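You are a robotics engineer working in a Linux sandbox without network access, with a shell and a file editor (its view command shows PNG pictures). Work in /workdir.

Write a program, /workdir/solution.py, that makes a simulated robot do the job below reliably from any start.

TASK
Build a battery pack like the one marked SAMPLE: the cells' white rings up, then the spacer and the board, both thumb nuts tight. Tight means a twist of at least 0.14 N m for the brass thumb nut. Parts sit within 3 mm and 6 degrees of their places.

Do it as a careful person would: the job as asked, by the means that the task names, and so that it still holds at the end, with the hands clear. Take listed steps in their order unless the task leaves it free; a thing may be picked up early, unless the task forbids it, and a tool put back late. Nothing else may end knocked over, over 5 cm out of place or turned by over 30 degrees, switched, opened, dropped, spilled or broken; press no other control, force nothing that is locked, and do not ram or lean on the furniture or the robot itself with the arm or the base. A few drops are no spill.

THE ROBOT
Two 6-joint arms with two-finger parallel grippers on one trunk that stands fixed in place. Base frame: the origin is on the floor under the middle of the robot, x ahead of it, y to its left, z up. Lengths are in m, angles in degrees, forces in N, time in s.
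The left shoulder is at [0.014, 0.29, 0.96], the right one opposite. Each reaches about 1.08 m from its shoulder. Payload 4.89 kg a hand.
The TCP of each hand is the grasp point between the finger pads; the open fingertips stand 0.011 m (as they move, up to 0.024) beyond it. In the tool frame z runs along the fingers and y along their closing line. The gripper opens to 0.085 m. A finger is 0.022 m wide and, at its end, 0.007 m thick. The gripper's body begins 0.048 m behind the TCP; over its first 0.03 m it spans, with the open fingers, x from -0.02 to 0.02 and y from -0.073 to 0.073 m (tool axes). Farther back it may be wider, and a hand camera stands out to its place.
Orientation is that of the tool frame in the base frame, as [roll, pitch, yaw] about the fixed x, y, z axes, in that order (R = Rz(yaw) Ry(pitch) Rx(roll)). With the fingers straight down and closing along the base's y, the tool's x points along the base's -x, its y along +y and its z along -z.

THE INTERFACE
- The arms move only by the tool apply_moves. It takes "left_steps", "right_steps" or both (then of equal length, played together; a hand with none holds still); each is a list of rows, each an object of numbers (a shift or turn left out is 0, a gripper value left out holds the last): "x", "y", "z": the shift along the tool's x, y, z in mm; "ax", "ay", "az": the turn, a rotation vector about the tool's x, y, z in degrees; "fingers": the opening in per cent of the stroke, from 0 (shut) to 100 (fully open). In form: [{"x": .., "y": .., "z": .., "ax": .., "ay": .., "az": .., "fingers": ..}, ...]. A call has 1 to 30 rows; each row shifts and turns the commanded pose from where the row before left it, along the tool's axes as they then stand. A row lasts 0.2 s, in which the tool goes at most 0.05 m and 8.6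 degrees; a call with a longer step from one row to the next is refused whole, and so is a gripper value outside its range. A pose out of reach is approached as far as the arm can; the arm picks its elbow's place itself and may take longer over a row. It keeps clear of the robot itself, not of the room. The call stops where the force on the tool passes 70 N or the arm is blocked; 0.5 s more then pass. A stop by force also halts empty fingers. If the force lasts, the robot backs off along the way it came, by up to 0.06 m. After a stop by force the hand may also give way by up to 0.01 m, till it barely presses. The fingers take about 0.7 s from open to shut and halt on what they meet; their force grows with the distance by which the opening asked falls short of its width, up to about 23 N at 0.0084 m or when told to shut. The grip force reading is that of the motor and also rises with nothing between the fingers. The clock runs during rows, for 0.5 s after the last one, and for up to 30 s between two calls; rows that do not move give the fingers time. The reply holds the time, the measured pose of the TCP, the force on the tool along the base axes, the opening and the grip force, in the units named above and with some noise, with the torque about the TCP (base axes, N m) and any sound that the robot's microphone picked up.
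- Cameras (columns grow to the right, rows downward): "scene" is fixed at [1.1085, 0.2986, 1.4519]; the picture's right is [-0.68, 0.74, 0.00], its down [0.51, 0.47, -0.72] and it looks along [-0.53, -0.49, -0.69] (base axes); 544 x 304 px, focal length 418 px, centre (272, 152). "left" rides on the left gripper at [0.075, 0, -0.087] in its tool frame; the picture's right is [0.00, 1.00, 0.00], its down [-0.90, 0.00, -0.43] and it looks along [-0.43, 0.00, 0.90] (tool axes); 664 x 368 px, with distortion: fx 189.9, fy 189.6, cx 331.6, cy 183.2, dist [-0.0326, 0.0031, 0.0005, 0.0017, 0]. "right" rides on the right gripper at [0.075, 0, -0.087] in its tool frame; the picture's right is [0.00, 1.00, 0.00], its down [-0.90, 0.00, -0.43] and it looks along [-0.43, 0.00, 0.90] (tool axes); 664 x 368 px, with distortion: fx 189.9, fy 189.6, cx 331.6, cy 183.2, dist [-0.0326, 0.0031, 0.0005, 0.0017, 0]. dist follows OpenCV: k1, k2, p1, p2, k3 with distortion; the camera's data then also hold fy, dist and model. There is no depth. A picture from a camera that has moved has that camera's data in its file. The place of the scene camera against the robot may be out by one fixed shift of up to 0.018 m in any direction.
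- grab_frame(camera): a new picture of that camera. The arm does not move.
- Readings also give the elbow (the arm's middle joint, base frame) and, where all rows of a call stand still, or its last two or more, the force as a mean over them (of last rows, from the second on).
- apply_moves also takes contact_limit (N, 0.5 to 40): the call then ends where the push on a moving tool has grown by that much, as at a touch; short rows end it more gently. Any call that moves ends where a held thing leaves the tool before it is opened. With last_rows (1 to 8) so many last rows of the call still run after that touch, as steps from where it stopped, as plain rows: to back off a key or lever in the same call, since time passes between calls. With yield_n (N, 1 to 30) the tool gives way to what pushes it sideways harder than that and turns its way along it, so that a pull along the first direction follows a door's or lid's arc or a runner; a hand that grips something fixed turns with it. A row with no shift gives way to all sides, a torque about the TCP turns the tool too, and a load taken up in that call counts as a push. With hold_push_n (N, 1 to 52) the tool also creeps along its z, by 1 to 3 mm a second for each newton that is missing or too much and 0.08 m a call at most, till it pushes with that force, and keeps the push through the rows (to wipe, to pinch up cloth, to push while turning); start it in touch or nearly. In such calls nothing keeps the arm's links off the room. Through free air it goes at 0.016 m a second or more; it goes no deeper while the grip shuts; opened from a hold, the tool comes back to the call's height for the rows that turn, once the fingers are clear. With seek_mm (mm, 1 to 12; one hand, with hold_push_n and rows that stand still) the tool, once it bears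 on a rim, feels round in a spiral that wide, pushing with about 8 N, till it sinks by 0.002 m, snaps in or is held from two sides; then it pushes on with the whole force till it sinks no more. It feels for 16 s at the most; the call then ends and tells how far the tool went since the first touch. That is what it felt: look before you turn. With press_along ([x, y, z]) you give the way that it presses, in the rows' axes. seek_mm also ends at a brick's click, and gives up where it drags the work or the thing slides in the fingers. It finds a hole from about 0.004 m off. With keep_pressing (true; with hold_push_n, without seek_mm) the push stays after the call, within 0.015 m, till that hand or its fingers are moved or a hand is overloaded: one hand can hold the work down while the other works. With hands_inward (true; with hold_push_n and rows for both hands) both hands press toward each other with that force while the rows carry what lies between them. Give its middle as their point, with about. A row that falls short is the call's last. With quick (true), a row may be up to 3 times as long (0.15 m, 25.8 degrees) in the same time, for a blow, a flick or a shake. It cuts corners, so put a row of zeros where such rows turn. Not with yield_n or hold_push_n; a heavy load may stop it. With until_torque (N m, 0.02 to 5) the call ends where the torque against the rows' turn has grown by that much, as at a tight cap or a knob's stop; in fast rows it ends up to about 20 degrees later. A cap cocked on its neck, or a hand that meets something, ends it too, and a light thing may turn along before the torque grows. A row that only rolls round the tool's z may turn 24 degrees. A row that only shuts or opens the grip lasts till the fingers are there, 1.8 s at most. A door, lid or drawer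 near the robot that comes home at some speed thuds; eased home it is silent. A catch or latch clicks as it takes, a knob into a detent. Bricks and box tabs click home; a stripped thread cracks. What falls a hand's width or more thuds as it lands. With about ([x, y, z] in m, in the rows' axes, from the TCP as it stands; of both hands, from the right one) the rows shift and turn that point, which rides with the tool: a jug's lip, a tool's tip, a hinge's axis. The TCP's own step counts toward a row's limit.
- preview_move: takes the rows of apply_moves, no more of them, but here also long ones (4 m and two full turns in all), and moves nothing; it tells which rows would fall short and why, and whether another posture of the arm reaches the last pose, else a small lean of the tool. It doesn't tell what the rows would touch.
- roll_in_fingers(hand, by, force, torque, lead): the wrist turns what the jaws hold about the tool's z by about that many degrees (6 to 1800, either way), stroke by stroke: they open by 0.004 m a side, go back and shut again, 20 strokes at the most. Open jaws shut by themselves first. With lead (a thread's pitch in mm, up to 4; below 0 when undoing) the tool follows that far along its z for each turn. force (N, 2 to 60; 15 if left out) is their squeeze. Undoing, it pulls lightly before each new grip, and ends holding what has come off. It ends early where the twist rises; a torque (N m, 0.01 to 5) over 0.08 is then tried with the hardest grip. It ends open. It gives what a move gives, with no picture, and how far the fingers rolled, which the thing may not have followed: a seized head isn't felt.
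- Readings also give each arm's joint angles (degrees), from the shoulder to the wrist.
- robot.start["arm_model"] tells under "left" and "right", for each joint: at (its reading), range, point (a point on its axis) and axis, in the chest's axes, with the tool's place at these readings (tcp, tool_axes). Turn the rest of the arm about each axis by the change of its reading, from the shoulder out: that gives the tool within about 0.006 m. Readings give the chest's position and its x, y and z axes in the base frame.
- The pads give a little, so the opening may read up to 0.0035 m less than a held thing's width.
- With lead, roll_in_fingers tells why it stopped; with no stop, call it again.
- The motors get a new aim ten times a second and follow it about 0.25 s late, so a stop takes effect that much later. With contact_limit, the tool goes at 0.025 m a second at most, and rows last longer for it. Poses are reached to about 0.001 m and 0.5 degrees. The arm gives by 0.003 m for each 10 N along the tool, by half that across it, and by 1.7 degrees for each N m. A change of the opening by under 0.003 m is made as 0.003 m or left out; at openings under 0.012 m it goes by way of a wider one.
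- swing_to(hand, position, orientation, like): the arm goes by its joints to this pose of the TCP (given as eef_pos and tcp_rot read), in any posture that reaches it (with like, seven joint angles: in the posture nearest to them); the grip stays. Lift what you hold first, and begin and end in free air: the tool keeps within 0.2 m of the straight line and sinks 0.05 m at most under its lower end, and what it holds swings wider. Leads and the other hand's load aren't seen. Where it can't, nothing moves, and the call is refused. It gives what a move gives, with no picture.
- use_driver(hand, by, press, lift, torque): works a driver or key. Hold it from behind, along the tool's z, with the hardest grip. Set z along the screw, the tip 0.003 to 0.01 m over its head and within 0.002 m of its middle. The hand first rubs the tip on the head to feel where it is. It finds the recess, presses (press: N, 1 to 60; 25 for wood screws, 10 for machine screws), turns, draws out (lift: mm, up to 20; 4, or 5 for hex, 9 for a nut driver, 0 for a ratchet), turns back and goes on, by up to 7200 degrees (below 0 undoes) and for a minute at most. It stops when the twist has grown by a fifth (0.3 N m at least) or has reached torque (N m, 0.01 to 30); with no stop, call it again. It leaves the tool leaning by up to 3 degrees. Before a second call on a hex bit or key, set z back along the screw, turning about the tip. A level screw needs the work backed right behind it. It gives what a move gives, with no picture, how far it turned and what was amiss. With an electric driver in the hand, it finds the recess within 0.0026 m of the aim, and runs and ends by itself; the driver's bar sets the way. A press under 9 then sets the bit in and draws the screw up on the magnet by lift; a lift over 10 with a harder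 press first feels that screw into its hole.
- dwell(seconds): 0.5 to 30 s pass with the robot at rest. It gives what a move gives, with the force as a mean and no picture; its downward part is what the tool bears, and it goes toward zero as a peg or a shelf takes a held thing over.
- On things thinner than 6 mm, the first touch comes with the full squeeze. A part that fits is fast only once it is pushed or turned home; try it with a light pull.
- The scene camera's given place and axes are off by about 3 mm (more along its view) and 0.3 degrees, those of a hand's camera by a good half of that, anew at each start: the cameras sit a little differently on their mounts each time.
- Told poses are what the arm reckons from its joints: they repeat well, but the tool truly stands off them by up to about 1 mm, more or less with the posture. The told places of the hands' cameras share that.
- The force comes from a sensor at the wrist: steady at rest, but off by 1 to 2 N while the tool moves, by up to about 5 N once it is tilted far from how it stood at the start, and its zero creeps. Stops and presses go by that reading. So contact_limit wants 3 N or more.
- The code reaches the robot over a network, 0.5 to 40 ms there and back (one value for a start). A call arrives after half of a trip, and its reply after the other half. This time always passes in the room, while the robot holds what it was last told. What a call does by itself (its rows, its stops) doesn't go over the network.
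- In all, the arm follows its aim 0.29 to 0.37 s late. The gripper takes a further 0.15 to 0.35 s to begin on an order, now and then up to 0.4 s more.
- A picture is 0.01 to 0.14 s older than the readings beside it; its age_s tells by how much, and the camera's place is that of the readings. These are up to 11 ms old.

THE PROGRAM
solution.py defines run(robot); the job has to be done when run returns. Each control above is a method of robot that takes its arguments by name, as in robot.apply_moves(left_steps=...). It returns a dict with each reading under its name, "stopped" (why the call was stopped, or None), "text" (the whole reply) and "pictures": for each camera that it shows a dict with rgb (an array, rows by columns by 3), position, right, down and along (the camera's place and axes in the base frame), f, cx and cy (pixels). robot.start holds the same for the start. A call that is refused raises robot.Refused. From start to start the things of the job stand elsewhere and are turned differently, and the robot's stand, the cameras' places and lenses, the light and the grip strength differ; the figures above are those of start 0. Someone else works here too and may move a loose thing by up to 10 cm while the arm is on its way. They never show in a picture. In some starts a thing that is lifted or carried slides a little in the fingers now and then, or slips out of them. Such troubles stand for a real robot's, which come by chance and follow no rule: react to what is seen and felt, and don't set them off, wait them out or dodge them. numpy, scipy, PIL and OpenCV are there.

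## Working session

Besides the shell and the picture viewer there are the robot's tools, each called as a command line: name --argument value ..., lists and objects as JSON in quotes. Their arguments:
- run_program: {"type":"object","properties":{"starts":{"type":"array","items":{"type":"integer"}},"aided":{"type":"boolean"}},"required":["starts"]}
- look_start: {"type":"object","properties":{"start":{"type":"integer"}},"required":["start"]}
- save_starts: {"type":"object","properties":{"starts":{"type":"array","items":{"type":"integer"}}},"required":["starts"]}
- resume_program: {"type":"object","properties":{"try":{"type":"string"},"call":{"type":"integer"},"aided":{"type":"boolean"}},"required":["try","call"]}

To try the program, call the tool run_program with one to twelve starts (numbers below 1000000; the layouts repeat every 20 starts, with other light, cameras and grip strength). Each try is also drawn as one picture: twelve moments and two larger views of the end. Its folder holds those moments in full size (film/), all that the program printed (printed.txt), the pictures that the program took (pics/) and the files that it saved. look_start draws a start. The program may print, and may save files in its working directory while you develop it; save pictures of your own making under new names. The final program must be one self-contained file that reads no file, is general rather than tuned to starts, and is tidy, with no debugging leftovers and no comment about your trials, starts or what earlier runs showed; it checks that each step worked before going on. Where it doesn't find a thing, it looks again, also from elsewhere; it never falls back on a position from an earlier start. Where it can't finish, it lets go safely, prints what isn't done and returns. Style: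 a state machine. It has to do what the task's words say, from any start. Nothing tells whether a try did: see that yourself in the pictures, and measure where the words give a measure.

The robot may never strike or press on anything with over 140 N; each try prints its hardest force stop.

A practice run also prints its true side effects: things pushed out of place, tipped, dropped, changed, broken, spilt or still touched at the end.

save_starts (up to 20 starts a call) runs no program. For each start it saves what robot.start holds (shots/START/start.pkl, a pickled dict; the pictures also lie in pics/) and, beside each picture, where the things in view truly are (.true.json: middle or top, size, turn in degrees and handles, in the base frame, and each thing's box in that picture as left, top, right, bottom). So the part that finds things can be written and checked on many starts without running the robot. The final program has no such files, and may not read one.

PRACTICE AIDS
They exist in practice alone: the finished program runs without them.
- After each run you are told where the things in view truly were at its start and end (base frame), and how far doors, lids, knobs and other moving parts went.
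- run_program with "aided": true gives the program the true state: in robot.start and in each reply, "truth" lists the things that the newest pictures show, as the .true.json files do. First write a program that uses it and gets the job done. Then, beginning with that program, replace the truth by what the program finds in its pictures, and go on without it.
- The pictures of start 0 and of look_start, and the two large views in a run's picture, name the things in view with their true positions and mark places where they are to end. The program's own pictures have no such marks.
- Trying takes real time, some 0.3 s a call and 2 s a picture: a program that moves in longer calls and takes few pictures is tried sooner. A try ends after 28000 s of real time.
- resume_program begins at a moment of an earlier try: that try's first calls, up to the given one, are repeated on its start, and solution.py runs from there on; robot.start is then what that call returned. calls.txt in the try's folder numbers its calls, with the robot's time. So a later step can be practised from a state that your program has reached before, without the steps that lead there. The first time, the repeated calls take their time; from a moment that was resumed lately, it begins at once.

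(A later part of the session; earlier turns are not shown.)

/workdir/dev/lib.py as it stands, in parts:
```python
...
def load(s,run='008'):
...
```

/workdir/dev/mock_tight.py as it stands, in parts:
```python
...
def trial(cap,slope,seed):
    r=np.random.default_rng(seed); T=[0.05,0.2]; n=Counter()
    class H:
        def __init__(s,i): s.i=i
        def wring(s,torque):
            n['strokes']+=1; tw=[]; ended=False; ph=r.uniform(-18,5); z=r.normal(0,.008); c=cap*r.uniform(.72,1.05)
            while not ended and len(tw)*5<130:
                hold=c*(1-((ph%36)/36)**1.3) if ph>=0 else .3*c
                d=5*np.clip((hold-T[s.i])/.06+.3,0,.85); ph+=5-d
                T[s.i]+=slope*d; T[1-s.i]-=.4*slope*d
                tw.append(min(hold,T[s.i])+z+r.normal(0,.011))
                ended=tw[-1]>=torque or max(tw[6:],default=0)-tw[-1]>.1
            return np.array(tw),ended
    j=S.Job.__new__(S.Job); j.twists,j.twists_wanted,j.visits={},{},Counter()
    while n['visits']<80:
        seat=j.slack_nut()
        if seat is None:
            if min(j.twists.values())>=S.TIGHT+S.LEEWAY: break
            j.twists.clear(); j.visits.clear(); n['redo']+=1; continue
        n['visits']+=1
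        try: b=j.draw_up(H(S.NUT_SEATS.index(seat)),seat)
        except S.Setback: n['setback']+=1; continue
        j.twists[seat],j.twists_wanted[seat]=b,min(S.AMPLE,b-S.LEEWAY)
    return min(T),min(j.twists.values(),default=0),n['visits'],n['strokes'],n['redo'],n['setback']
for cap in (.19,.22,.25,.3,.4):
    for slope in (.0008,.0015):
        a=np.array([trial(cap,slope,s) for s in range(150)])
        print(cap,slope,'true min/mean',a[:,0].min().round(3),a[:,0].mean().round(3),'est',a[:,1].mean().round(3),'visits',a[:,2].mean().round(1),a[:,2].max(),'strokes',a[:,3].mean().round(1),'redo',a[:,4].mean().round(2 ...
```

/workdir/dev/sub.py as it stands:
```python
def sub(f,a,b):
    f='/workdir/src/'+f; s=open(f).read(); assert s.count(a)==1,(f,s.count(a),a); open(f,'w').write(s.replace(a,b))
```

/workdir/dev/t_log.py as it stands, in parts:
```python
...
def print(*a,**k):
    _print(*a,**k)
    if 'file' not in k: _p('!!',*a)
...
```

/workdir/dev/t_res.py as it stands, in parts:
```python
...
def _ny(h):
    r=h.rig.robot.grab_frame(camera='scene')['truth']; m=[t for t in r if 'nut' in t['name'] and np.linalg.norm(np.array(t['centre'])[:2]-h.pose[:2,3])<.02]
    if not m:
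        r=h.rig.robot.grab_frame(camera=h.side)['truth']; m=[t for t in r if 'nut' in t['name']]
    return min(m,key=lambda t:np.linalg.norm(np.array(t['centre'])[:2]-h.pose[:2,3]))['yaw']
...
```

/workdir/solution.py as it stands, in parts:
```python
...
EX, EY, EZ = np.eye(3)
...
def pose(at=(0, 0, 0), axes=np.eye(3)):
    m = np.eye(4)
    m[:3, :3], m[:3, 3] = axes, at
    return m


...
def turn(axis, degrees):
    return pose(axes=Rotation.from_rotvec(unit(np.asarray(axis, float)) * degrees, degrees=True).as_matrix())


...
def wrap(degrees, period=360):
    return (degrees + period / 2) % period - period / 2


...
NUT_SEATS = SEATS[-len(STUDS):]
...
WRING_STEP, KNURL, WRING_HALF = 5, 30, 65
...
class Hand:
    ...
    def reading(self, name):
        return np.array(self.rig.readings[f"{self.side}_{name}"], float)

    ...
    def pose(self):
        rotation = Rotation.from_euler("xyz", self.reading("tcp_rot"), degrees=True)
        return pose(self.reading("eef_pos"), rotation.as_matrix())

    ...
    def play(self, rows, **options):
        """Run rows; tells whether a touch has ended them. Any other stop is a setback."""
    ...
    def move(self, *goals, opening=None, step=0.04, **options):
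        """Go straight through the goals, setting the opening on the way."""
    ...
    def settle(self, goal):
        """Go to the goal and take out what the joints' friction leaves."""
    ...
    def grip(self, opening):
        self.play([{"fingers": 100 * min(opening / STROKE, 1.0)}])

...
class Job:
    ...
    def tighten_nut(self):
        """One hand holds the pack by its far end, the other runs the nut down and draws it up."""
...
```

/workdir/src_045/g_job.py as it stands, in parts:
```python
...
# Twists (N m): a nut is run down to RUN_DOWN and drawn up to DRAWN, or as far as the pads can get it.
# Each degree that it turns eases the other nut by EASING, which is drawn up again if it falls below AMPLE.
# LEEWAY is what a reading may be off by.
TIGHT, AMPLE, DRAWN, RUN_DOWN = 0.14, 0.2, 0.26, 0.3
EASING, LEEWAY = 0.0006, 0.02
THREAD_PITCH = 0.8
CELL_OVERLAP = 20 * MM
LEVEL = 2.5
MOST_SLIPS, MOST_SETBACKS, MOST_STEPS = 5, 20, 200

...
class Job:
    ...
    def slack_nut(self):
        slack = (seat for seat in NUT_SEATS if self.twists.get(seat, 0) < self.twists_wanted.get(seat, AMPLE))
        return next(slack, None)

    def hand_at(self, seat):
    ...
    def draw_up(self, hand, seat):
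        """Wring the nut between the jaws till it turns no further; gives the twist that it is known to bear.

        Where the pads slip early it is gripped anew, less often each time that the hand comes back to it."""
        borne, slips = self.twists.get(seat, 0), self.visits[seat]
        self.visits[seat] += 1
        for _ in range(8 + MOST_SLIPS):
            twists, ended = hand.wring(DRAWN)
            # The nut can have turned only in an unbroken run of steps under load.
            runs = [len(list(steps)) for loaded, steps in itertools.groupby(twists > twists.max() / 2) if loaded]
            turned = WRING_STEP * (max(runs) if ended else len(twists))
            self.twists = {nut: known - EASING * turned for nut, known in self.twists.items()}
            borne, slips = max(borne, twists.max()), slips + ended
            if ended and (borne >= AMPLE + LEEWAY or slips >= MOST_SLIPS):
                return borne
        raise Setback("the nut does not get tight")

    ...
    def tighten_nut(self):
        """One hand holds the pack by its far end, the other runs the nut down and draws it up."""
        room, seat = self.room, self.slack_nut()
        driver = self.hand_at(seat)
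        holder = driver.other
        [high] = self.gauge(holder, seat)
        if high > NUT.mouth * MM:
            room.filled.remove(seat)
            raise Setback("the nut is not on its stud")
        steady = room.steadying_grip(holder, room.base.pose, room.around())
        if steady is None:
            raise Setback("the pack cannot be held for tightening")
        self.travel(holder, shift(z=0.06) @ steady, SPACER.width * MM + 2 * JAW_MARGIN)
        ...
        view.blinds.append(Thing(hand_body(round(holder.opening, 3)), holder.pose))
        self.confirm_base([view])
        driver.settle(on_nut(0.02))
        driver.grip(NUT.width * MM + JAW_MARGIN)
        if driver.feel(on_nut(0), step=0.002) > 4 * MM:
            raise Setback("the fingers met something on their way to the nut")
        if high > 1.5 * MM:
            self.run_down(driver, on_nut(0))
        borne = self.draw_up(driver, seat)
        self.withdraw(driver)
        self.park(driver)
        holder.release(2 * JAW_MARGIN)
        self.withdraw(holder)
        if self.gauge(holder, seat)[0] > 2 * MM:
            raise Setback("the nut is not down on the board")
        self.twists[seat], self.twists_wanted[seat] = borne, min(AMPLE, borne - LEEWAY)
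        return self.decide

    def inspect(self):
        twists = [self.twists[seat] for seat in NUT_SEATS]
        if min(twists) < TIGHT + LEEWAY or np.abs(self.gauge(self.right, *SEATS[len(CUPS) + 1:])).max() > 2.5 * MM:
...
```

```bash
cd /workdir; cat > dev/x_f.py <<'EOF'
class _Done(Exception): pass
def _experiment(j):
    def probe(h,seat):
        tz=lambda: -h.reading('wrist_torque')@h.pose[:3,2]
        for name,rows in (('move',None),('2still',[{}]*2),('6still',[{}]*6)):
            v=[]
            for i in range(8):
                h.play(rows or [{'az':2.5*(-1)**i}]*2); v.append(tz())
            print(name,np.round(v,3),'mean %.3f sd %.4f'%(np.mean(v),np.std(v)))
        z=np.mean(v); start=h.pose; opening=h.opening
        for stroke in range(2):
            h.move(start@turn(EZ,-WRING_HALF)); h.play([{}]*6); z2=tz(); y=_ny(h); h.grip(0); out=[]
            for i in range(13):
                h.play([{'az':2.5}]*2); a=tz()-z
                if i>0 and a>.1: h.play([{}]*4); b=tz()-z; out.append(f"{a:.2f}/{b:.2f}[{wrap(y-_ny(h)):.0f}]")
                else: out.append(f"{a:.2f}")
            print(h.side,'zero here %.3f'%(z2-z),*out); h.grip(opening); h.settle(start)
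        raise _Done
    j.draw_up=probe
    try: j.tighten_nut()
    except _Done: pass
EOF
cat final_045.py dev/t_res.py dev/x_f.py > solution.py; python -c "import solution"
```

```text
(no output)
```

resume_program --try "045_start6006" --call 809 --aided true

```text
start 6006: the program ran to its end; ended at 1752 s after 132 calls; force stops 0; side effects: pack board is still touched; picture: runs/048_start6006/film.png
truly, at the start (base frame, m): pack base middle [0.726, -0.077, 0.787], turned 167.0 degrees; pack cell middle [0.548, 0.18, 0.761], turned 89.0 degrees; pack cell middle [0.548, 0.13, 0.761], turned 89.0 degrees; pack cell middle [0.548, 0.08, 0.761], turned 89.0 degrees; pack cell middle [0.547, 0.03, 0.761], turned 89.0 degrees; cell spacer middle [0.692, -0.252, 0.759], turned 54.0 degrees; protection board middle [0.579, -0.272, 0.762], turned -91.0 degrees; brass thumb nut middle [0.527, 0.285, 0.746], turned 58.0 degrees; brass thumb nut middle [0.495, -0.136, 0.754], turned -12.0 degrees; sample battery pack middle [0.658, 0.118, 0.79], turned -91.0 degrees; blue work t-shirt middle [0.851, -0.577, 0.784], its own corners (two of the hem, then the upper outer ends) [[0.842, -0.483, 0.743], [0.87, -0.588, 0.742], [0.721, -0.496, 0.752], [0.91, -0.508, 0.741]], the middle of its top edge [0.818, -0.687, 0.745], 12% lying open; pack work board middle [0.581, -0.082, 0.749], turned -91.0 degrees
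truly, at the end (base frame, m): pack base middle [0.601, -0.09, 0.79], turned 73.0 degrees; pack cell middle [0.591, -0.125, 0.786], turned -92.0 degrees; pack cell middle [0.598, -0.101, 0.786], turned -112.0 degrees; pack cell middle [0.605, -0.078, 0.786], turned -117.0 degrees; pack cell middle [0.612, -0.055, 0.786], turned -103.0 degrees; cell spacer middle [0.601, -0.09, 0.807], turned 74.0 degrees; protection board middle [0.602, -0.09, 0.823], turned -106.0 degrees; brass thumb nut middle [0.619, -0.03, 0.826], turned 38.0 degrees; brass thumb nut middle [0.584, -0.149, 0.826], turned 175.0 degrees; pack work board middle [0.581, -0.082, 0.749], turned -91.0 degrees; sample battery pack middle [0.658, 0.117, 0.79], turned -91.0 degrees
move [0.051 0.071 0.071 0.062 0.091 0.071 0.061 0.061] mean 0.067 sd 0.0112
2still [0.061 0.061 0.061 0.061 0.061 0.061 0.061 0.061] mean 0.061 sd 0.0001
6still [0.061 0.061 0.061 0.072 0.061 0.061 0.061 0.061] mean 0.063 sd 0.0034
right zero here 0.008 0.18 0.16/0.10[6] 0.18/0.11[11] 0.14/0.09[16] 0.19/0.08[21] 0.18/0.10[25] 0.16/0.09[30] 0.20/0.07[35] 0.18/0.10[40] 0.17/0.09[44] 0.16/0.11[45] 0.13/0.06[46] 0.13/0.09[46]
right zero here -0.002 0.05 0.05 0.16/0.07[1] 0.17/0.09[2] 0.16/0.08[3] 0.11/0.06[3] 0.12/0.06[4] 0.08 0.03 0.06 0.17/0.08[4] 0.17/0.09[6] 0.14/0.10[6]
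```

```bash
cd /workdir; cp final_045.py solution.py; cat runs/$(ls runs | tail -1)/printed.txt
```

```text
move [0.051 0.071 0.071 0.062 0.091 0.071 0.061 0.061] mean 0.067 sd 0.0112
2still [0.061 0.061 0.061 0.061 0.061 0.061 0.061 0.061] mean 0.061 sd 0.0001
6still [0.061 0.061 0.061 0.072 0.061 0.061 0.061 0.061] mean 0.063 sd 0.0034
right zero here 0.008 0.18 0.16/0.10[6] 0.18/0.11[11] 0.14/0.09[16] 0.19/0.08[21] 0.18/0.10[25] 0.16/0.09[30] 0.20/0.07[35] 0.18/0.10[40] 0.17/0.09[44] 0.16/0.11[45] 0.13/0.06[46] 0.13/0.09[46]
right zero here -0.002 0.05 0.05 0.16/0.07[1] 0.17/0.09[2] 0.16/0.08[3] 0.11/0.06[3] 0.12/0.06[4] 0.08 0.03 0.06 0.17/0.08[4] 0.17/0.09[6] 0.14/0.10[6]
```

```bash
cd /workdir; cat > dev/x_g.py <<'EOF'
class _Done(Exception): pass
def _experiment(j):
    def probe(h,seat):
        tz=lambda: -h.reading('wrist_torque')@h.pose[:3,2]
        start=h.pose; opening=h.opening
        for stroke in range(2):
            h.move(start@turn(EZ,-WRING_HALF+15*stroke)); h.play([{}]*6); z=tz(); y=_ny(h); h.grip(0); out=[]
            for i in range(11):
                h.play([{'az':2.5}]*2); a=tz()-z
                out.append(f"{a:.2f}[{wrap(y-_ny(h)):.0f}]")
            print(h.side,'zero %.3f'%z,*out); h.grip(opening); h.settle(start)
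        raise _Done
    j.draw_up=probe; j.twists[NUT_SEATS[0]]=.3
    try: j.tighten_nut()
    except _Done: pass
EOF
cat final_045.py dev/t_res.py dev/x_g.py > solution.py; python -c "import solution"
```

```text
(no output)
```

resume_program --try "045_start6006" --call 809 --aided true

```text
start 6006: the program ran to its end; ended at 1686 s after 87 calls; force stops 0; side effects: pack spacer is still touched; pack board is still touched; picture: runs/049_start6006/film.png
truly, at the start (base frame, m): pack base middle [0.726, -0.077, 0.787], turned 167.0 degrees; pack cell middle [0.548, 0.18, 0.761], turned 89.0 degrees; pack cell middle [0.548, 0.13, 0.761], turned 89.0 degrees; pack cell middle [0.548, 0.08, 0.761], turned 89.0 degrees; pack cell middle [0.547, 0.03, 0.761], turned 89.0 degrees; cell spacer middle [0.692, -0.252, 0.759], turned 54.0 degrees; protection board middle [0.579, -0.272, 0.762], turned -91.0 degrees; brass thumb nut middle [0.527, 0.285, 0.746], turned 58.0 degrees; brass thumb nut middle [0.495, -0.136, 0.754], turned -12.0 degrees; sample battery pack middle [0.658, 0.118, 0.79], turned -91.0 degrees; blue work t-shirt middle [0.851, -0.577, 0.784], its own corners (two of the hem, then the upper outer ends) [[0.842, -0.483, 0.743], [0.87, -0.588, 0.742], [0.721, -0.496, 0.752], [0.91, -0.508, 0.741]], the middle of its top edge [0.818, -0.687, 0.745], 12% lying open; pack work board middle [0.581, -0.082, 0.749], turned -91.0 degrees
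truly, at the end (base frame, m): pack base middle [0.603, -0.09, 0.79], turned 74.0 degrees; pack cell middle [0.593, -0.125, 0.786], turned -92.0 degrees; pack cell middle [0.6, -0.102, 0.786], turned -112.0 degrees; pack cell middle [0.606, -0.078, 0.786], turned -117.0 degrees; pack cell middle [0.613, -0.055, 0.786], turned -103.0 degrees; cell spacer middle [0.603, -0.09, 0.807], turned 74.0 degrees; protection board middle [0.603, -0.091, 0.823], turned -106.0 degrees; brass thumb nut middle [0.62, -0.031, 0.826], turned -31.0 degrees; brass thumb nut middle [0.585, -0.15, 0.826], turned -133.0 degrees; pack work board middle [0.581, -0.082, 0.749], turned -91.0 degrees; sample battery pack middle [0.658, 0.117, 0.79], turned -91.0 degrees
left zero 0.011 0.05[0] 0.08[0] 0.11[3] 0.13[8] 0.14[12] 0.12[17] 0.15[22] 0.14[26] 0.17[31] 0.14[36] 0.16[41]
left zero 0.020 0.19[1] 0.18[6] 0.17[10] 0.21[15] 0.20[20] 0.18[24] 0.17[28] 0.13[28] 0.10[28] 0.08[28] 0.06[28]
```

```bash
cd /workdir; cp final_045.py solution.py; cmp solution.py runs/045_start6006/solution.py && echo "solution.py is the tried version"
```

```text
solution.py is the tried version
```

```bash
cd /workdir; cat > /tmp/ed.py <<'EOF'
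exec(open('/workdir/dev/sub.py').read())
sub('g_job.py','''# Each degree that it turns eases the other nut by EASING, which is drawn up again if it falls below AMPLE.
# LEEWAY is what a reading may be off by.
TIGHT, AMPLE, DRAWN, RUN_DOWN = 0.14, 0.2, 0.26, 0.3
EASING, LEEWAY = 0.0006, 0.02
''','''# Each degree that it turns adds up to RISE and eases the other nut by EASING, which is drawn up again if it
# falls below AMPLE. LEEWAY is what a reading may be off by.
TIGHT, AMPLE, DRAWN, RUN_DOWN = 0.14, 0.2, 0.28, 0.3
RISE, EASING, LEEWAY = 0.0015, 0.0006, 0.02
''')
sub('g_job.py','MOST_SLIPS, MOST_SETBACKS, MOST_STEPS = 5, 20, 200','MOST_SLIPS, MOST_VISITS, MOST_SETBACKS, MOST_STEPS = 4, 4, 20, 200')
sub('g_job.py','''        return next(slack, None)
''','''        return min(slack, key=lambda seat: self.visits[seat], default=None)
''')
sub('g_job.py','''till it turns no further; gives the twist that it is known to bear.

        Where''','''till it turns no further; gives the twists that it bore before and after.

        Where''')
sub('g_job.py','''        borne, slips = self.twists.get(seat, 0), self.visits[seat]
''','''        found, borne, slips = None, 0, self.visits[seat]
''')
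sub('g_job.py','''            # The nut can have turned only in an unbroken run of steps under load.
            runs = [len(list(steps)) for loaded, steps in itertools.groupby(twists > twists.max() / 2) if loaded]
            turned = WRING_STEP * (max(runs) if ended else len(twists))
''','''            loaded = twists > twists.max() / 2
            if found is None:
                found = max(twists - RISE * WRING_STEP * (np.cumsum(loaded) - loaded))
            # The nut can have turned only in an unbroken run of steps under load.
            runs = [len(list(steps)) for under_load, steps in itertools.groupby(loaded) if under_load]
            turned = WRING_STEP * (max(runs) if ended else len(twists))
''')
sub('g_job.py','''                return borne
''','''                return found, borne
''')
sub('g_job.py','''        """One hand holds the pack by its far end, the other runs the nut down and draws it up."""
''','''        """One hand holds the pack by its far end, the other runs the nut down and draws it up.

        A nut may slacken once it is let go, so the hands take turns till each has found its nut still tight."""
''')
sub('g_job.py','''        borne = self.draw_up(driver, seat)
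''','''        found, borne = self.draw_up(driver, seat)
''')
sub('g_job.py','''        self.twists[seat], self.twists_wanted[seat] = borne, min(AMPLE, borne - LEEWAY)
''','''        self.twists[seat], self.twists_wanted[seat] = borne, min(AMPLE, borne - LEEWAY)
        if self.visits[seat] == 1 or found < TIGHT + LEEWAY and self.visits[seat] < MOST_VISITS:
            self.twists_wanted = dict.fromkeys(NUT_SEATS, np.inf)
        print(f"The {driver.side} nut was found at {found:.2f} and drawn up to {borne:.2f} N m.")
''')
EOF
python /tmp/ed.py && cat src/[a-g]_*.py > solution.py && diff final_045.py solution.py; awk 'length>120' solution.py
python - <<'EOF'
s=open('/workdir/dev/mock_tight.py').read()
s=s.replace("try: b=j.draw_up","try: f,b=j.draw_up").replace("""min(S.AMPLE,b-S.LEEWAY)
""","""min(S.AMPLE,b-S.LEEWAY)
        if j.visits[seat]==1 or f<S.TIGHT+S.LEEWAY and j.visits[seat]<S.MOST_VISITS: j.twists_wanted=dict.fromkeys(S.NUT_SEATS,np.inf)
""").replace("range(150)","range(80)")
open('/workdir/dev/mock_tight.py','w').write(s)
EOF
timeout 60 python dev/mock_tight.py
```

```text
1277,1280c1277,1280
< # Each degree that it turns eases the other nut by EASING, which is drawn up again if it falls below AMPLE.
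< # LEEWAY is what a reading may be off by.
< TIGHT, AMPLE, DRAWN, RUN_DOWN = 0.14, 0.2, 0.26, 0.3
< EASING, LEEWAY = 0.0006, 0.02
---
> # Each degree that it turns adds up to RISE and eases the other nut by EASING, which is drawn up again if it
> # falls below AMPLE. LEEWAY is what a reading may be off by.
> TIGHT, AMPLE, DRAWN, RUN_DOWN = 0.14, 0.2, 0.28, 0.3
> RISE, EASING, LEEWAY = 0.0015, 0.0006, 0.02
1284c1284
< MOST_SLIPS, MOST_SETBACKS, MOST_STEPS = 5, 20, 200
---
> MOST_SLIPS, MOST_VISITS, MOST_SETBACKS, MOST_STEPS = 4, 4, 20, 200
1311c1311
<         return next(slack, None)
---
>         return min(slack, key=lambda seat: self.visits[seat], default=None)
1549c1549
<         """Wring the nut between the jaws till it turns no further; gives the twist that it is known to bear.
---
>         """Wring the nut between the jaws till it turns no further; gives the twists that it bore before and after.
1552c1552
<         borne, slips = self.twists.get(seat, 0), self.visits[seat]
---
>         found, borne, slips = None, 0, self.visits[seat]
1555a1556,1558
>             loaded = twists > twists.max() / 2
>             if found is None:
>                 found = max(twists - RISE * WRING_STEP * (np.cumsum(loaded) - loaded))
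1557c1560
<             runs = [len(list(steps)) for loaded, steps in itertools.groupby(twists > twists.max() / 2) if loaded]
---
>             runs = [len(list(steps)) for under_load, steps in itertools.groupby(loaded) if under_load]
1562c1565
<                 return borne
---
>                 return found, borne
1783c1786,1788
<         """One hand holds the pack by its far end, the other runs the nut down and draws it up."""
---
>         """One hand holds the pack by its far end, the other runs the nut down and draws it up.
> 
>         A nut may slacken once it is let go, so the hands take turns till each has found its nut still tight."""
1815c1820
<         borne = self.draw_up(driver, seat)
---
>         found, borne = self.draw_up(driver, seat)
1822a1828,1830
>         if self.visits[seat] == 1 or found < TIGHT + LEEWAY and self.visits[seat] < MOST_VISITS:
>             self.twists_wanted = dict.fromkeys(NUT_SEATS, np.inf)
>         print(f"The {driver.side} nut was found at {found:.2f} and drawn up to {borne:.2f} N m.")
0.19 0.0008 true min/mean 0.159 0.18 est 0.169 visits 19.1 69.0 strokes 50.3 redo 1.56 setb 0.0
0.19 0.0015 true min/mean 0.162 0.187 est 0.171 visits 20.8 80.0 strokes 54.3 redo 1.79 setb 0.0
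0.22 0.0008 true min/mean 0.173 0.188 est 0.177 visits 7.6 15.0 strokes 20.7 redo 0.06 setb 0.0
0.22 0.0015 true min/mean 0.179 0.198 est 0.183 visits 7.2 14.0 strokes 19.3 redo 0.08 setb 0.0
0.25 0.0008 true min/mean 0.187 0.206 est 0.202 visits 6.3 12.0 strokes 16.7 redo 0.01 setb 0.0
0.25 0.0015 true min/mean 0.191 0.211 est 0.208 visits 5.0 8.0 strokes 12.7 redo 0.0 setb 0.0
0.3 0.0008 true min/mean 0.19 0.216 est 0.215 visits 4.5 6.0 strokes 9.8 redo 0.0 setb 0.0
0.3 0.0015 true min/mean 0.199 0.224 est 0.22 visits 4.1 5.0 strokes 7.1 redo 0.0 setb 0.0
0.4 0.0008 true min/mean 0.21 0.235 est 0.227 visits 4.3 6.0 strokes 7.1 redo 0.0 setb 0.0
0.4 0.0015 true min/mean 0.221 0.249 est 0.25 visits 4.0 4.0 strokes 5.4 redo 0.0 setb 0.0
```

run_program --starts '[7003,7004,7005,7008,7009,7011,7013,7014,7015,7017]'

```text
start 7003: the program ran to its end; ended at 1473 s after 713 calls; force stops 0; side effects: none; picture: runs/050_start7003/film.png
truly, at the start (base frame, m): pack base middle [0.879, -0.016, 0.788], turned 123.0 degrees; pack cell middle [0.718, 0.243, 0.761], turned 90.0 degrees; pack cell middle [0.718, 0.193, 0.761], turned 90.0 degrees; pack cell middle [0.718, 0.143, 0.761], turned 90.0 degrees; pack cell middle [0.718, 0.093, 0.761], turned 90.0 degrees; cell spacer middle [0.681, -0.238, 0.768], turned 75.0 degrees; protection board middle [0.753, -0.208, 0.762], turned -90.0 degrees; brass thumb nut middle [0.68, 0.317, 0.746], turned 34.0 degrees; brass thumb nut middle [0.617, 0.118, 0.746], turned 109.0 degrees; pack work board middle [0.753, -0.018, 0.749], turned -90.0 degrees; sample battery pack middle [0.828, 0.182, 0.79], turned -90.0 degrees
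truly, at the end (base frame, m): pack base middle [0.781, -0.028, 0.79], turned 87.0 degrees; pack cell middle [0.779, -0.064, 0.786], turned -83.0 degrees; pack cell middle [0.781, -0.04, 0.786], turned -101.0 degrees; pack cell middle [0.782, -0.017, 0.786], turned -101.0 degrees; pack cell middle [0.782, 0.008, 0.786], turned -82.0 degrees; cell spacer middle [0.781, -0.029, 0.807], turned 88.0 degrees; protection board middle [0.781, -0.029, 0.823], turned -92.0 degrees; brass thumb nut middle [0.784, 0.034, 0.826], turned -116.0 degrees; brass thumb nut middle [0.778, -0.09, 0.826], turned -63.0 degrees; sample battery pack middle [0.828, 0.182, 0.79], turned -90.0 degrees; blue work t-shirt middle [1.001, -0.527, 0.784], its own corners (two of the hem, then the upper outer ends) [[0.992, -0.433, 0.743], [1.02, -0.538, 0.742], [0.871, -0.446, 0.752], [1.06, -0.458, 0.741]], the middle of its top edge [0.968, -0.637, 0.745], 12% lying open
The right nut was found at 0.28 and drawn up to 0.28 N m.
The left nut was found at 0.29 and drawn up to 0.32 N m.
The right nut was found at 0.13 and drawn up to 0.29 N m.
The left nut was found at 0.33 and drawn up to 0.33 N m.
The right nut was found at 0.28 and drawn up to 0.29 N m.
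The pack is built; its nuts bear 0.29 and 0.32 N m.

start 7004: the program ran to its end; ended at 1303 s after 662 calls; force stops 0; side effects: none; picture: runs/050_start7004/film.png
truly, at the start (base frame, m): pack base middle [0.782, -0.002, 0.788], turned 102.0 degrees; pack cell middle [0.618, 0.293, 0.761], turned 90.0 degrees; pack cell middle [0.618, 0.243, 0.761], turned 90.0 degrees; pack cell middle [0.618, 0.193, 0.761], turned 90.0 degrees; pack cell middle [0.618, 0.143, 0.761], turned 90.0 degrees; cell spacer middle [0.617, -0.009, 0.759], turned 33.0 degrees; protection board middle [0.653, -0.158, 0.762], turned -90.0 degrees; brass thumb nut middle [0.732, 0.122, 0.754], turned 153.0 degrees; brass thumb nut middle [0.511, 0.008, 0.746], turned 128.0 degrees; sample battery pack middle [0.728, 0.232, 0.79], turned -90.0 degrees; pack work board middle [0.653, 0.032, 0.749], turned -90.0 degrees
truly, at the end (base frame, m): pack base middle [0.738, 0.023, 0.79], turned 88.0 degrees; pack cell middle [0.737, -0.013, 0.786], turned -84.0 degrees; pack cell middle [0.737, 0.011, 0.786], turned -100.0 degrees; pack cell middle [0.738, 0.035, 0.786], turned -99.0 degrees; pack cell middle [0.739, 0.059, 0.786], turned -85.0 degrees; cell spacer middle [0.738, 0.023, 0.807], turned 88.0 degrees; protection board middle [0.737, 0.023, 0.823], turned -91.0 degrees; brass thumb nut middle [0.74, 0.085, 0.826], turned 118.0 degrees; brass thumb nut middle [0.736, -0.039, 0.826], turned -66.0 degrees; sample battery pack middle [0.728, 0.232, 0.79], turned -90.0 degrees; blue work t-shirt middle [0.901, -0.477, 0.784], its own corners (two of the hem, then the upper outer ends) [[0.892, -0.383, 0.743], [0.92, -0.488, 0.742], [0.771, -0.396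, 0.752], [0.96, -0.408, 0.741]], the middle of its top edge [0.868, -0.587, 0.745], 12% lying open
The right nut was found at 0.17 and drawn up to 0.23 N m.
The left nut was found at 0.22 and drawn up to 0.23 N m.
The right nut was found at 0.20 and drawn up to 0.26 N m.
The left nut was found at 0.20 and drawn up to 0.24 N m.
The pack is built; its nuts bear 0.23 and 0.24 N m.

start 7005: the program ran to its end; ended at 1377 s after 697 calls; force stops 0; side effects: none; picture: runs/050_start7005/film.png
truly, at the start (base frame, m): pack base middle [0.592, -0.009, 0.79], turned 12.0 degrees; pack cell middle [0.568, 0.243, 0.761], turned 90.0 degrees; pack cell middle [0.568, 0.193, 0.761], turned 90.0 degrees; pack cell middle [0.568, 0.143, 0.761], turned 90.0 degrees; pack cell middle [0.568, 0.093, 0.761], turned 90.0 degrees; cell spacer middle [0.689, -0.237, 0.759], turned 128.0 degrees; protection board middle [0.603, -0.208, 0.762], turned -90.0 degrees; brass thumb nut middle [0.567, 0.325, 0.746], turned 113.0 degrees; brass thumb nut middle [0.458, -0.094, 0.746], turned -46.0 degrees; sample battery pack middle [0.678, 0.182, 0.79], turned -90.0 degrees; pack work board middle [0.603, -0.018, 0.749], turned -90.0 degrees; blue work t-shirt middle [0.851, -0.527, 0.784], its own corners (two of the hem, then the upper outer ends) [[0.842, -0.433, 0.743], [0.87, -0.538, 0.742], [0.721, -0.446, 0.752], [0.91, -0.458, 0.741]], the middle of its top edge [0.818, -0.637, 0.745], 12% lying open
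truly, at the end (base frame, m): pack base middle [0.631, -0.027, 0.79], turned 89.0 degrees; pack cell middle [0.631, -0.063, 0.786], turned -83.0 degrees; pack cell middle [0.631, -0.039, 0.786], turned -100.0 degrees; pack cell middle [0.632, -0.015, 0.786], turned -98.0 degrees; pack cell middle [0.632, 0.009, 0.786], turned -84.0 degrees; cell spacer middle [0.632, -0.027, 0.807], turned 89.0 degrees; protection board middle [0.632, -0.028, 0.823], turned -91.0 degrees; brass thumb nut middle [0.633, 0.035, 0.826], turned 24.0 degrees; brass thumb nut middle [0.63, -0.089, 0.826], turned -173.0 degrees; sample battery pack middle [0.678, 0.182, 0.79], turned -90.0 degrees; blue work t-shirt middle [0.851, -0.527, 0.784], its own corners (two of the hem, then the upper outer ends) [[0.842, -0.433, 0.743], [0.87, -0.538, 0.742], [0.721, -0.446, 0.752], [0.91, -0.458, 0.741]], the middle of its top edge [0.818, -0.637, 0.745], 12% lying open
The right nut was found at 0.25 and drawn up to 0.28 N m.
The left nut was found at 0.25 and drawn up to 0.28 N m.
The right nut was found at 0.16 and drawn up to 0.24 N m.
The left nut was found at 0.21 and drawn up to 0.24 N m.
The right nut was found at 0.29 and drawn up to 0.29 N m.
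The pack is built; its nuts bear 0.29 and 0.24 N m.

start 7008: the program ran to its end; ended at 1287 s after 631 calls; force stops 0; side effects: none; picture: runs/050_start7008/film.png
truly, at the start (base frame, m): pack base middle [0.617, 0.022, 0.79], turned -70.0 degrees; pack cell middle [0.561, 0.289, 0.761], turned 95.0 degrees; pack cell middle [0.566, 0.239, 0.761], turned 96.0 degrees; pack cell middle [0.571, 0.189, 0.761], turned 96.0 degrees; pack cell middle [0.575, 0.139, 0.761], turned 95.0 degrees; cell spacer middle [0.708, -0.216, 0.759], turned 97.0 degrees; protection board middle [0.639, -0.157, 0.762], turned -85.0 degrees; brass thumb nut middle [0.521, 0.07, 0.754], turned -111.0 degrees; brass thumb nut middle [0.522, 0.016, 0.754], turned -95.0 degrees; sample battery pack middle [0.676, 0.238, 0.79], turned -85.0 degrees; pack work board middle [0.621, 0.032, 0.749], turned -85.0 degrees
truly, at the end (base frame, m): pack base middle [0.652, 0.026, 0.79], turned -85.0 degrees; pack cell middle [0.655, -0.01, 0.786], turned -76.0 degrees; pack cell middle [0.653, 0.014, 0.786], turned -94.0 degrees; pack cell middle [0.651, 0.038, 0.786], turned -94.0 degrees; pack cell middle [0.649, 0.062, 0.786], turned -73.0 degrees; cell spacer middle [0.653, 0.026, 0.807], turned 95.0 degrees; protection board middle [0.653, 0.026, 0.823], turned -85.0 degrees; brass thumb nut middle [0.647, 0.088, 0.826], turned 94.0 degrees; brass thumb nut middle [0.657, -0.036, 0.826], turned 119.0 degrees; sample battery pack middle [0.677, 0.238, 0.79], turned -85.0 degrees; blue work t-shirt middle [0.851, -0.477, 0.784], its own corners (two of the hem, then the upper outer ends) [[0.842, -0.383, 0.743], [0.87, -0.488, 0.742], [0.721, -0.396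, 0.752], [0.91, -0.408, 0.741]], the middle of its top edge [0.818, -0.587, 0.745], 12% lying open
The right nut was found at 0.43 and drawn up to 0.43 N m.
The left nut was found at 0.34 and drawn up to 0.35 N m.
The right nut was found at 0.18 and drawn up to 0.32 N m.
The left nut was found at 0.36 and drawn up to 0.36 N m.
The pack is built; its nuts bear 0.32 and 0.36 N m.

start 7009: the program ran to its end; ended at 1420 s after 695 calls; force stops 0; side effects: none; picture: runs/050_start7009/film.png
truly, at the start (base frame, m): pack base middle [0.716, -0.064, 0.79], turned -110.0 degrees; pack cell middle [0.675, 0.191, 0.761], turned 88.0 degrees; pack cell middle [0.674, 0.141, 0.761], turned 88.0 degrees; pack cell middle [0.673, 0.091, 0.761], turned 88.0 degrees; pack cell middle [0.671, 0.041, 0.761], turned 88.0 degrees; cell spacer middle [0.632, -0.259, 0.769], turned -92.0 degrees; protection board middle [0.697, -0.261, 0.762], turned -92.0 degrees; brass thumb nut middle [0.576, 0.06, 0.75], turned -94.0 degrees; brass thumb nut middle [0.588, -0.321, 0.754], turned 121.0 degrees; sample battery pack middle [0.784, 0.126, 0.79], turned -92.0 degrees; pack work board middle [0.703, -0.071, 0.749], turned -92.0 degrees
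truly, at the end (base frame, m): pack base middle [0.72, -0.064, 0.79], turned -109.0 degrees; pack cell middle [0.708, -0.098, 0.786], turned -101.0 degrees; pack cell middle [0.716, -0.076, 0.786], turned -120.0 degrees; pack cell middle [0.724, -0.053, 0.786], turned -117.0 degrees; pack cell middle [0.731, -0.03, 0.786], turned -101.0 degrees; cell spacer middle [0.719, -0.065, 0.807], turned -109.0 degrees; protection board middle [0.72, -0.064, 0.823], turned -109.0 degrees; brass thumb nut middle [0.74, -0.006, 0.826], turned 2.0 degrees; brass thumb nut middle [0.7, -0.123, 0.826], turned -84.0 degrees; sample battery pack middle [0.784, 0.126, 0.79], turned -92.0 degrees; blue work t-shirt middle [0.951, -0.576, 0.784], its own corners (two of the hem, then the upper outer ends) [[0.943, -0.483, 0.743], [0.97, -0.587, 0.742], [0.822, -0.496, 0.752], [1.01, -0.507, 0.741]], the middle of its top edge [0.919, -0.686, 0.745], 12% lying open
Setback in put_back: the nut has left the right hand
Setback in seat_part: the nut has left the right hand
The right nut was found at 0.22 and drawn up to 0.29 N m.
The left nut was found at 0.27 and drawn up to 0.28 N m.
The right nut was found at 0.26 and drawn up to 0.30 N m.
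The left nut was found at 0.32 and drawn up to 0.32 N m.
The pack is built; its nuts bear 0.30 and 0.32 N m.

start 7011: the program ran to its end; ended at 1600 s after 768 calls; force stops 0; side effects: none; picture: runs/050_start7011/film.png
truly, at the start (base frame, m): pack base middle [0.557, 0.013, 0.79], turned -69.0 degrees; pack cell middle [0.603, 0.287, 0.761], turned 98.0 degrees; pack cell middle [0.61, 0.237, 0.761], turned 98.0 degrees; pack cell middle [0.616, 0.188, 0.761], turned 98.0 degrees; pack cell middle [0.623, 0.138, 0.761], turned 98.0 degrees; cell spacer middle [0.789, -0.053, 0.759], turned -164.0 degrees; protection board middle [0.698, -0.155, 0.762], turned -82.0 degrees; brass thumb nut middle [0.622, 0.096, 0.754], turned 159.0 degrees; brass thumb nut middle [0.649, 0.031, 0.754], turned 118.0 degrees; sample battery pack middle [0.72, 0.241, 0.79], turned -82.0 degrees; pack work board middle [0.673, 0.033, 0.749], turned -82.0 degrees
truly, at the end (base frame, m): pack base middle [0.749, 0.046, 0.79], turned -83.0 degrees; pack cell middle [0.753, 0.011, 0.786], turned -75.0 degrees; pack cell middle [0.751, 0.035, 0.786], turned -94.0 degrees; pack cell middle [0.748, 0.058, 0.786], turned -91.0 degrees; pack cell middle [0.745, 0.082, 0.786], turned -75.0 degrees; cell spacer middle [0.749, 0.047, 0.807], turned -83.0 degrees; protection board middle [0.749, 0.047, 0.823], turned -84.0 degrees; brass thumb nut middle [0.742, 0.108, 0.826], turned 89.0 degrees; brass thumb nut middle [0.756, -0.015, 0.826], turned -62.0 degrees; sample battery pack middle [0.72, 0.241, 0.79], turned -82.0 degrees; blue work t-shirt middle [0.901, -0.477, 0.784], its own corners (two of the hem, then the upper outer ends) [[0.892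, -0.383, 0.743], [0.92, -0.488, 0.742], [0.771, -0.396, 0.752], [0.96, -0.408, 0.741]], the middle of its top edge [0.868, -0.587, 0.745], 12% lying open
The right nut was found at 0.24 and drawn up to 0.26 N m.
The left nut was found at 0.25 and drawn up to 0.25 N m.
The right nut was found at 0.11 and drawn up to 0.27 N m.
The left nut was found at 0.23 and drawn up to 0.23 N m.
The right nut was found at 0.23 and drawn up to 0.27 N m.
The left nut was found at 0.26 and drawn up to 0.27 N m.
The pack is built; its nuts bear 0.26 and 0.27 N m.

start 7013: the program ran to its end; ended at 1324 s after 700 calls; force stops 0; side effects: none; picture: runs/050_start7013/film.png
truly, at the start (base frame, m): pack base middle [0.706, 0.059, 0.788], turned 137.0 degrees; pack cell middle [0.54, 0.328, 0.761], turned 92.0 degrees; pack cell middle [0.542, 0.278, 0.761], turned 92.0 degrees; pack cell middle [0.544, 0.228, 0.761], turned 92.0 degrees; pack cell middle [0.545, 0.178, 0.761], turned 92.0 degrees; cell spacer middle [0.53, -0.069, 0.764], turned 106.0 degrees; protection board middle [0.588, -0.122, 0.762], turned -88.0 degrees; brass thumb nut middle [0.564, 0.141, 0.754], turned -110.0 degrees; brass thumb nut middle [0.593, 0.075, 0.754], turned -11.0 degrees; pack work board middle [0.583, 0.068, 0.749], turned -88.0 degrees; sample battery pack middle [0.652, 0.27, 0.79], turned -88.0 degrees
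truly, at the end (base frame, m): pack base middle [0.658, 0.059, 0.79], turned 87.0 degrees; pack cell middle [0.656, 0.023, 0.786], turned -85.0 degrees; pack cell middle [0.658, 0.047, 0.786], turned -101.0 degrees; pack cell middle [0.659, 0.071, 0.786], turned -101.0 degrees; pack cell middle [0.66, 0.095, 0.786], turned -86.0 degrees; cell spacer middle [0.658, 0.059, 0.807], turned 87.0 degrees; protection board middle [0.658, 0.059, 0.823], turned -93.0 degrees; brass thumb nut middle [0.662, 0.121, 0.826], turned 140.0 degrees; brass thumb nut middle [0.655, -0.003, 0.826], turned -179.0 degrees; sample battery pack middle [0.652, 0.27, 0.79], turned -88.0 degrees; blue work t-shirt middle [0.851, -0.427, 0.784], its own corners (two of the hem, then the upper outer ends) [[0.842, -0.333, 0.743], [0.87, -0.438, 0.742], [0.721, -0.346, 0.752], [0.91, -0.358, 0.741]], the middle of its top edge [0.818, -0.537, 0.745], 12% lying open
The right nut was found at 0.31 and drawn up to 0.32 N m.
The left nut was found at 0.33 and drawn up to 0.37 N m.
The right nut was found at 0.11 and drawn up to 0.31 N m.
The left nut was found at 0.29 and drawn up to 0.31 N m.
The right nut was found at 0.26 and drawn up to 0.31 N m.
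The pack is built; its nuts bear 0.31 and 0.29 N m.

start 7014: the program ran to its end; ended at 1293 s after 655 calls; force stops 0; side effects: none; picture: runs/050_start7014/film.png
truly, at the start (base frame, m): pack base middle [0.748, -0.018, 0.79], turned -90.0 degrees; pack cell middle [0.668, 0.243, 0.761], turned 90.0 degrees; pack cell middle [0.668, 0.193, 0.761], turned 90.0 degrees; pack cell middle [0.668, 0.143, 0.761], turned 90.0 degrees; pack cell middle [0.668, 0.093, 0.761], turned 90.0 degrees; cell spacer middle [0.628, -0.272, 0.767], turned -97.0 degrees; protection board middle [0.703, -0.208, 0.762], turned -90.0 degrees; brass thumb nut middle [0.651, 0.044, 0.754], turned -109.0 degrees; brass thumb nut middle [0.554, -0.034, 0.746], turned 135.0 degrees; sample battery pack middle [0.778, 0.182, 0.79], turned -90.0 degrees; pack work board middle [0.703, -0.018, 0.749], turned -90.0 degrees
truly, at the end (base frame, m): pack base middle [0.756, -0.02, 0.79], turned -91.0 degrees; pack cell middle [0.755, -0.056, 0.786], turned -82.0 degrees; pack cell middle [0.756, -0.032, 0.786], turned -99.0 degrees; pack cell middle [0.756, -0.008, 0.786], turned -103.0 degrees; pack cell middle [0.756, 0.016, 0.786], turned -84.0 degrees; cell spacer middle [0.755, -0.02, 0.807], turned -91.0 degrees; protection board middle [0.755, -0.02, 0.823], turned -91.0 degrees; brass thumb nut middle [0.757, 0.042, 0.826], turned 145.0 degrees; brass thumb nut middle [0.755, -0.082, 0.826], turned -22.0 degrees; sample battery pack middle [0.778, 0.182, 0.79], turned -90.0 degrees; blue work t-shirt middle [0.951, -0.527, 0.784], its own corners (two of the hem, then the upper outer ends) [[0.942, -0.433, 0.743], [0.97, -0.538, 0.742], [0.821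, -0.446, 0.752], [1.01, -0.458, 0.741]], the middle of its top edge [0.918, -0.637, 0.745], 12% lying open; pack work board middle [0.703, -0.018, 0.749], turned -90.0 degrees
The right nut was found at 0.25 and drawn up to 0.25 N m.
The left nut was found at 0.31 and drawn up to 0.31 N m.
The right nut was found at 0.14 and drawn up to 0.25 N m.
The left nut was found at 0.21 and drawn up to 0.29 N m.
The right nut was found at 0.25 and drawn up to 0.25 N m.
The pack is built; its nuts bear 0.25 and 0.28 N m.

start 7015: the program ran to its end; ended at 1434 s after 742 calls; force stops 0; side effects: none; picture: runs/050_start7015/film.png
truly, at the start (base frame, m): pack base middle [0.671, -0.084, 0.79], turned 73.0 degrees; pack cell middle [0.678, 0.173, 0.761], turned 89.0 degrees; pack cell middle [0.678, 0.123, 0.761], turned 89.0 degrees; pack cell middle [0.677, 0.073, 0.761], turned 89.0 degrees; pack cell middle [0.677, 0.023, 0.761], turned 89.0 degrees; cell spacer middle [0.644, -0.278, 0.769], turned -91.0 degrees; protection board middle [0.709, -0.279, 0.762], turned -91.0 degrees; brass thumb nut middle [0.657, 0.25, 0.746], turned 40.0 degrees; brass thumb nut middle [0.558, -0.303, 0.746], turned 31.0 degrees; sample battery pack middle [0.788, 0.11, 0.79], turned -91.0 degrees; pack work board middle [0.711, -0.089, 0.749], turned -91.0 degrees
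truly, at the end (base frame, m): pack base middle [0.74, -0.1, 0.79], turned 87.0 degrees; pack cell middle [0.739, -0.135, 0.786], turned -85.0 degrees; pack cell middle [0.739, -0.112, 0.786], turned -101.0 degrees; pack cell middle [0.741, -0.088, 0.786], turned -102.0 degrees; pack cell middle [0.742, -0.064, 0.786], turned -86.0 degrees; cell spacer middle [0.74, -0.1, 0.807], turned -93.0 degrees; protection board middle [0.74, -0.1, 0.823], turned -93.0 degrees; brass thumb nut middle [0.744, -0.038, 0.826], turned -92.0 degrees; brass thumb nut middle [0.737, -0.162, 0.826], turned -118.0 degrees; sample battery pack middle [0.788, 0.11, 0.79], turned -91.0 degrees; blue work t-shirt middle [0.951, -0.577, 0.784], its own corners (two of the hem, then the upper outer ends) [[0.942, -0.483, 0.743], [0.97, -0.588, 0.742], [0.821, -0.496, 0.752], [1.01, -0.508, 0.741]], the middle of its top edge [0.918, -0.687, 0.745], 12% lying open
Setback in fetch_part: the left hand has missed the nut
The right nut was found at 0.28 and drawn up to 0.28 N m.
The left nut was found at 0.25 and drawn up to 0.26 N m.
The right nut was found at 0.15 and drawn up to 0.29 N m.
The left nut was found at 0.26 and drawn up to 0.27 N m.
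The right nut was found at 0.27 and drawn up to 0.29 N m.
The pack is built; its nuts bear 0.29 and 0.26 N m.

start 7017: the program ran to its end; ended at 1287 s after 623 calls; force stops 0; side effects: none; picture: runs/050_start7017/film.png
truly, at the start (base frame, m): pack base middle [0.834, -0.134, 0.789], turned -13.0 degrees; pack cell middle [0.713, 0.132, 0.761], turned 90.0 degrees; pack cell middle [0.714, 0.082, 0.761], turned 90.0 degrees; pack cell middle [0.714, 0.032, 0.761], turned 90.0 degrees; pack cell middle [0.714, -0.018, 0.761], turned 90.0 degrees; cell spacer middle [0.856, -0.248, 0.759], turned 14.0 degrees; protection board middle [0.752, -0.319, 0.762], turned -90.0 degrees; brass thumb nut middle [0.642, 0.031, 0.754], turned 124.0 degrees; brass thumb nut middle [0.651, -0.221, 0.754], turned 171.0 degrees; sample battery pack middle [0.824, 0.072, 0.79], turned -90.0 degrees; pack work board middle [0.751, -0.129, 0.749], turned -90.0 degrees
truly, at the end (base frame, m): pack base middle [0.732, -0.141, 0.79], turned 73.0 degrees; pack cell middle [0.721, -0.176, 0.786], turned -99.0 degrees; pack cell middle [0.729, -0.153, 0.786], turned -117.0 degrees; pack cell middle [0.736, -0.13, 0.786], turned -115.0 degrees; pack cell middle [0.743, -0.107, 0.786], turned -99.0 degrees; cell spacer middle [0.732, -0.141, 0.807], turned 73.0 degrees; protection board middle [0.732, -0.141, 0.823], turned -107.0 degrees; brass thumb nut middle [0.75, -0.082, 0.826], turned -15.0 degrees; brass thumb nut middle [0.714, -0.2, 0.826], turned 12.0 degrees; sample battery pack middle [0.823, 0.072, 0.79], turned -90.0 degrees; blue work t-shirt middle [1.001, -0.627, 0.784], its own corners (two of the hem, then the upper outer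 ends) [[0.992, -0.533, 0.743], [1.02, -0.638, 0.742], [0.871, -0.546, 0.752], [1.06, -0.558, 0.741]], the middle of its top edge [0.968, -0.737, 0.745], 12% lying open; pack work board middle [0.75, -0.129, 0.749], turned -89.0 degrees
The right nut was found at 0.31 and drawn up to 0.31 N m.
The left nut was found at 0.29 and drawn up to 0.30 N m.
The right nut was found at 0.17 and drawn up to 0.28 N m.
The left nut was found at 0.27 and drawn up to 0.30 N m.
The pack is built; its nuts bear 0.27 and 0.30 N m.
```

```bash
cd /workdir; cmp solution.py runs/050_start7003/solution.py && echo "solution.py is the tried version"; cp solution.py final_050.py; cat dev/ringm.py dev/endm.py; timeout 120 python dev/ringm.py 050; timeout 120 python dev/endm.py 050; ls -lt v | head -5
```

```text
solution.py is the tried version
import sys,glob,cv2,json,numpy as np
ims=[]
for d in sorted(glob.glob(f'/workdir/runs/{sys.argv[1]}_start*')):
    fs=sorted(glob.glob(d+'/pics/*_right.png')); J=lambda f:json.load(open(f[:-3]+'json'))
    last=J(fs[-1]); best=(-1e9,None)
    for f in fs:
        j=J(f)
        if np.linalg.norm(np.subtract(j['position'],last['position']))<.03 and np.dot(j['along'],last['along'])>.995:
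            c=cv2.imread(f)[125:235,232:432].astype(int); b,g,r=c[...,0],c[...,1],c[...,2]
            s=((b>1.6*r+15)&(b>g)).sum()-5*((g>1.4*r)&(g>1.2*b)&(g>40)).sum()
            if s>best[0]: best=(s,f)
    im=cv2.resize(cv2.imread(best[1])[125:235,232:432],None,fx=2.2,fy=2.2,interpolation=cv2.INTER_CUBIC)
    cv2.putText(im,d[-4:],(4,18),0,.6,(0,0,255),2); ims.append(im)
while len(ims)%3: ims.append(ims[0]*0)
cv2.imwrite('/workdir/v/ring.png',np.vstack([np.hstack(ims[i:i+3]) for i in range(0,len(ims),3)]))
import sys,glob,cv2,numpy as np
ims=[]
for d in sorted(glob.glob(f'/workdir/runs/{sys.argv[1]}_start*')):
    f=sorted(glob.glob(d+'/pics/*_right.png'))[-1]
    im=cv2.imread(f)[125:235,232:432]
    im=cv2.resize(im,None,fx=2.2,fy=2.2,interpolation=cv2.INTER_CUBIC)
    cv2.putText(im,d[-4:],(4,18),0,.6,(0,0,255),2); ims.append(im)
while len(ims)%3: ims.append(ims[0]*0)
cv2.imwrite('/workdir/v/end.png',np.vstack([np.hstack(ims[i:i+3]) for i in range(0,len(ims),3)]))
total 24664
-rw-r--r-- 1 agent agent 1200422 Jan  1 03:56 end.png
-rw-r--r-- 1 agent agent 1203435 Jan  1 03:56 ring.png
-rw-r--r-- 1 agent agent  574806 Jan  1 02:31 a.png
-rw-r--r-- 1 agent agent 1170677 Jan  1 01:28 b.png
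```

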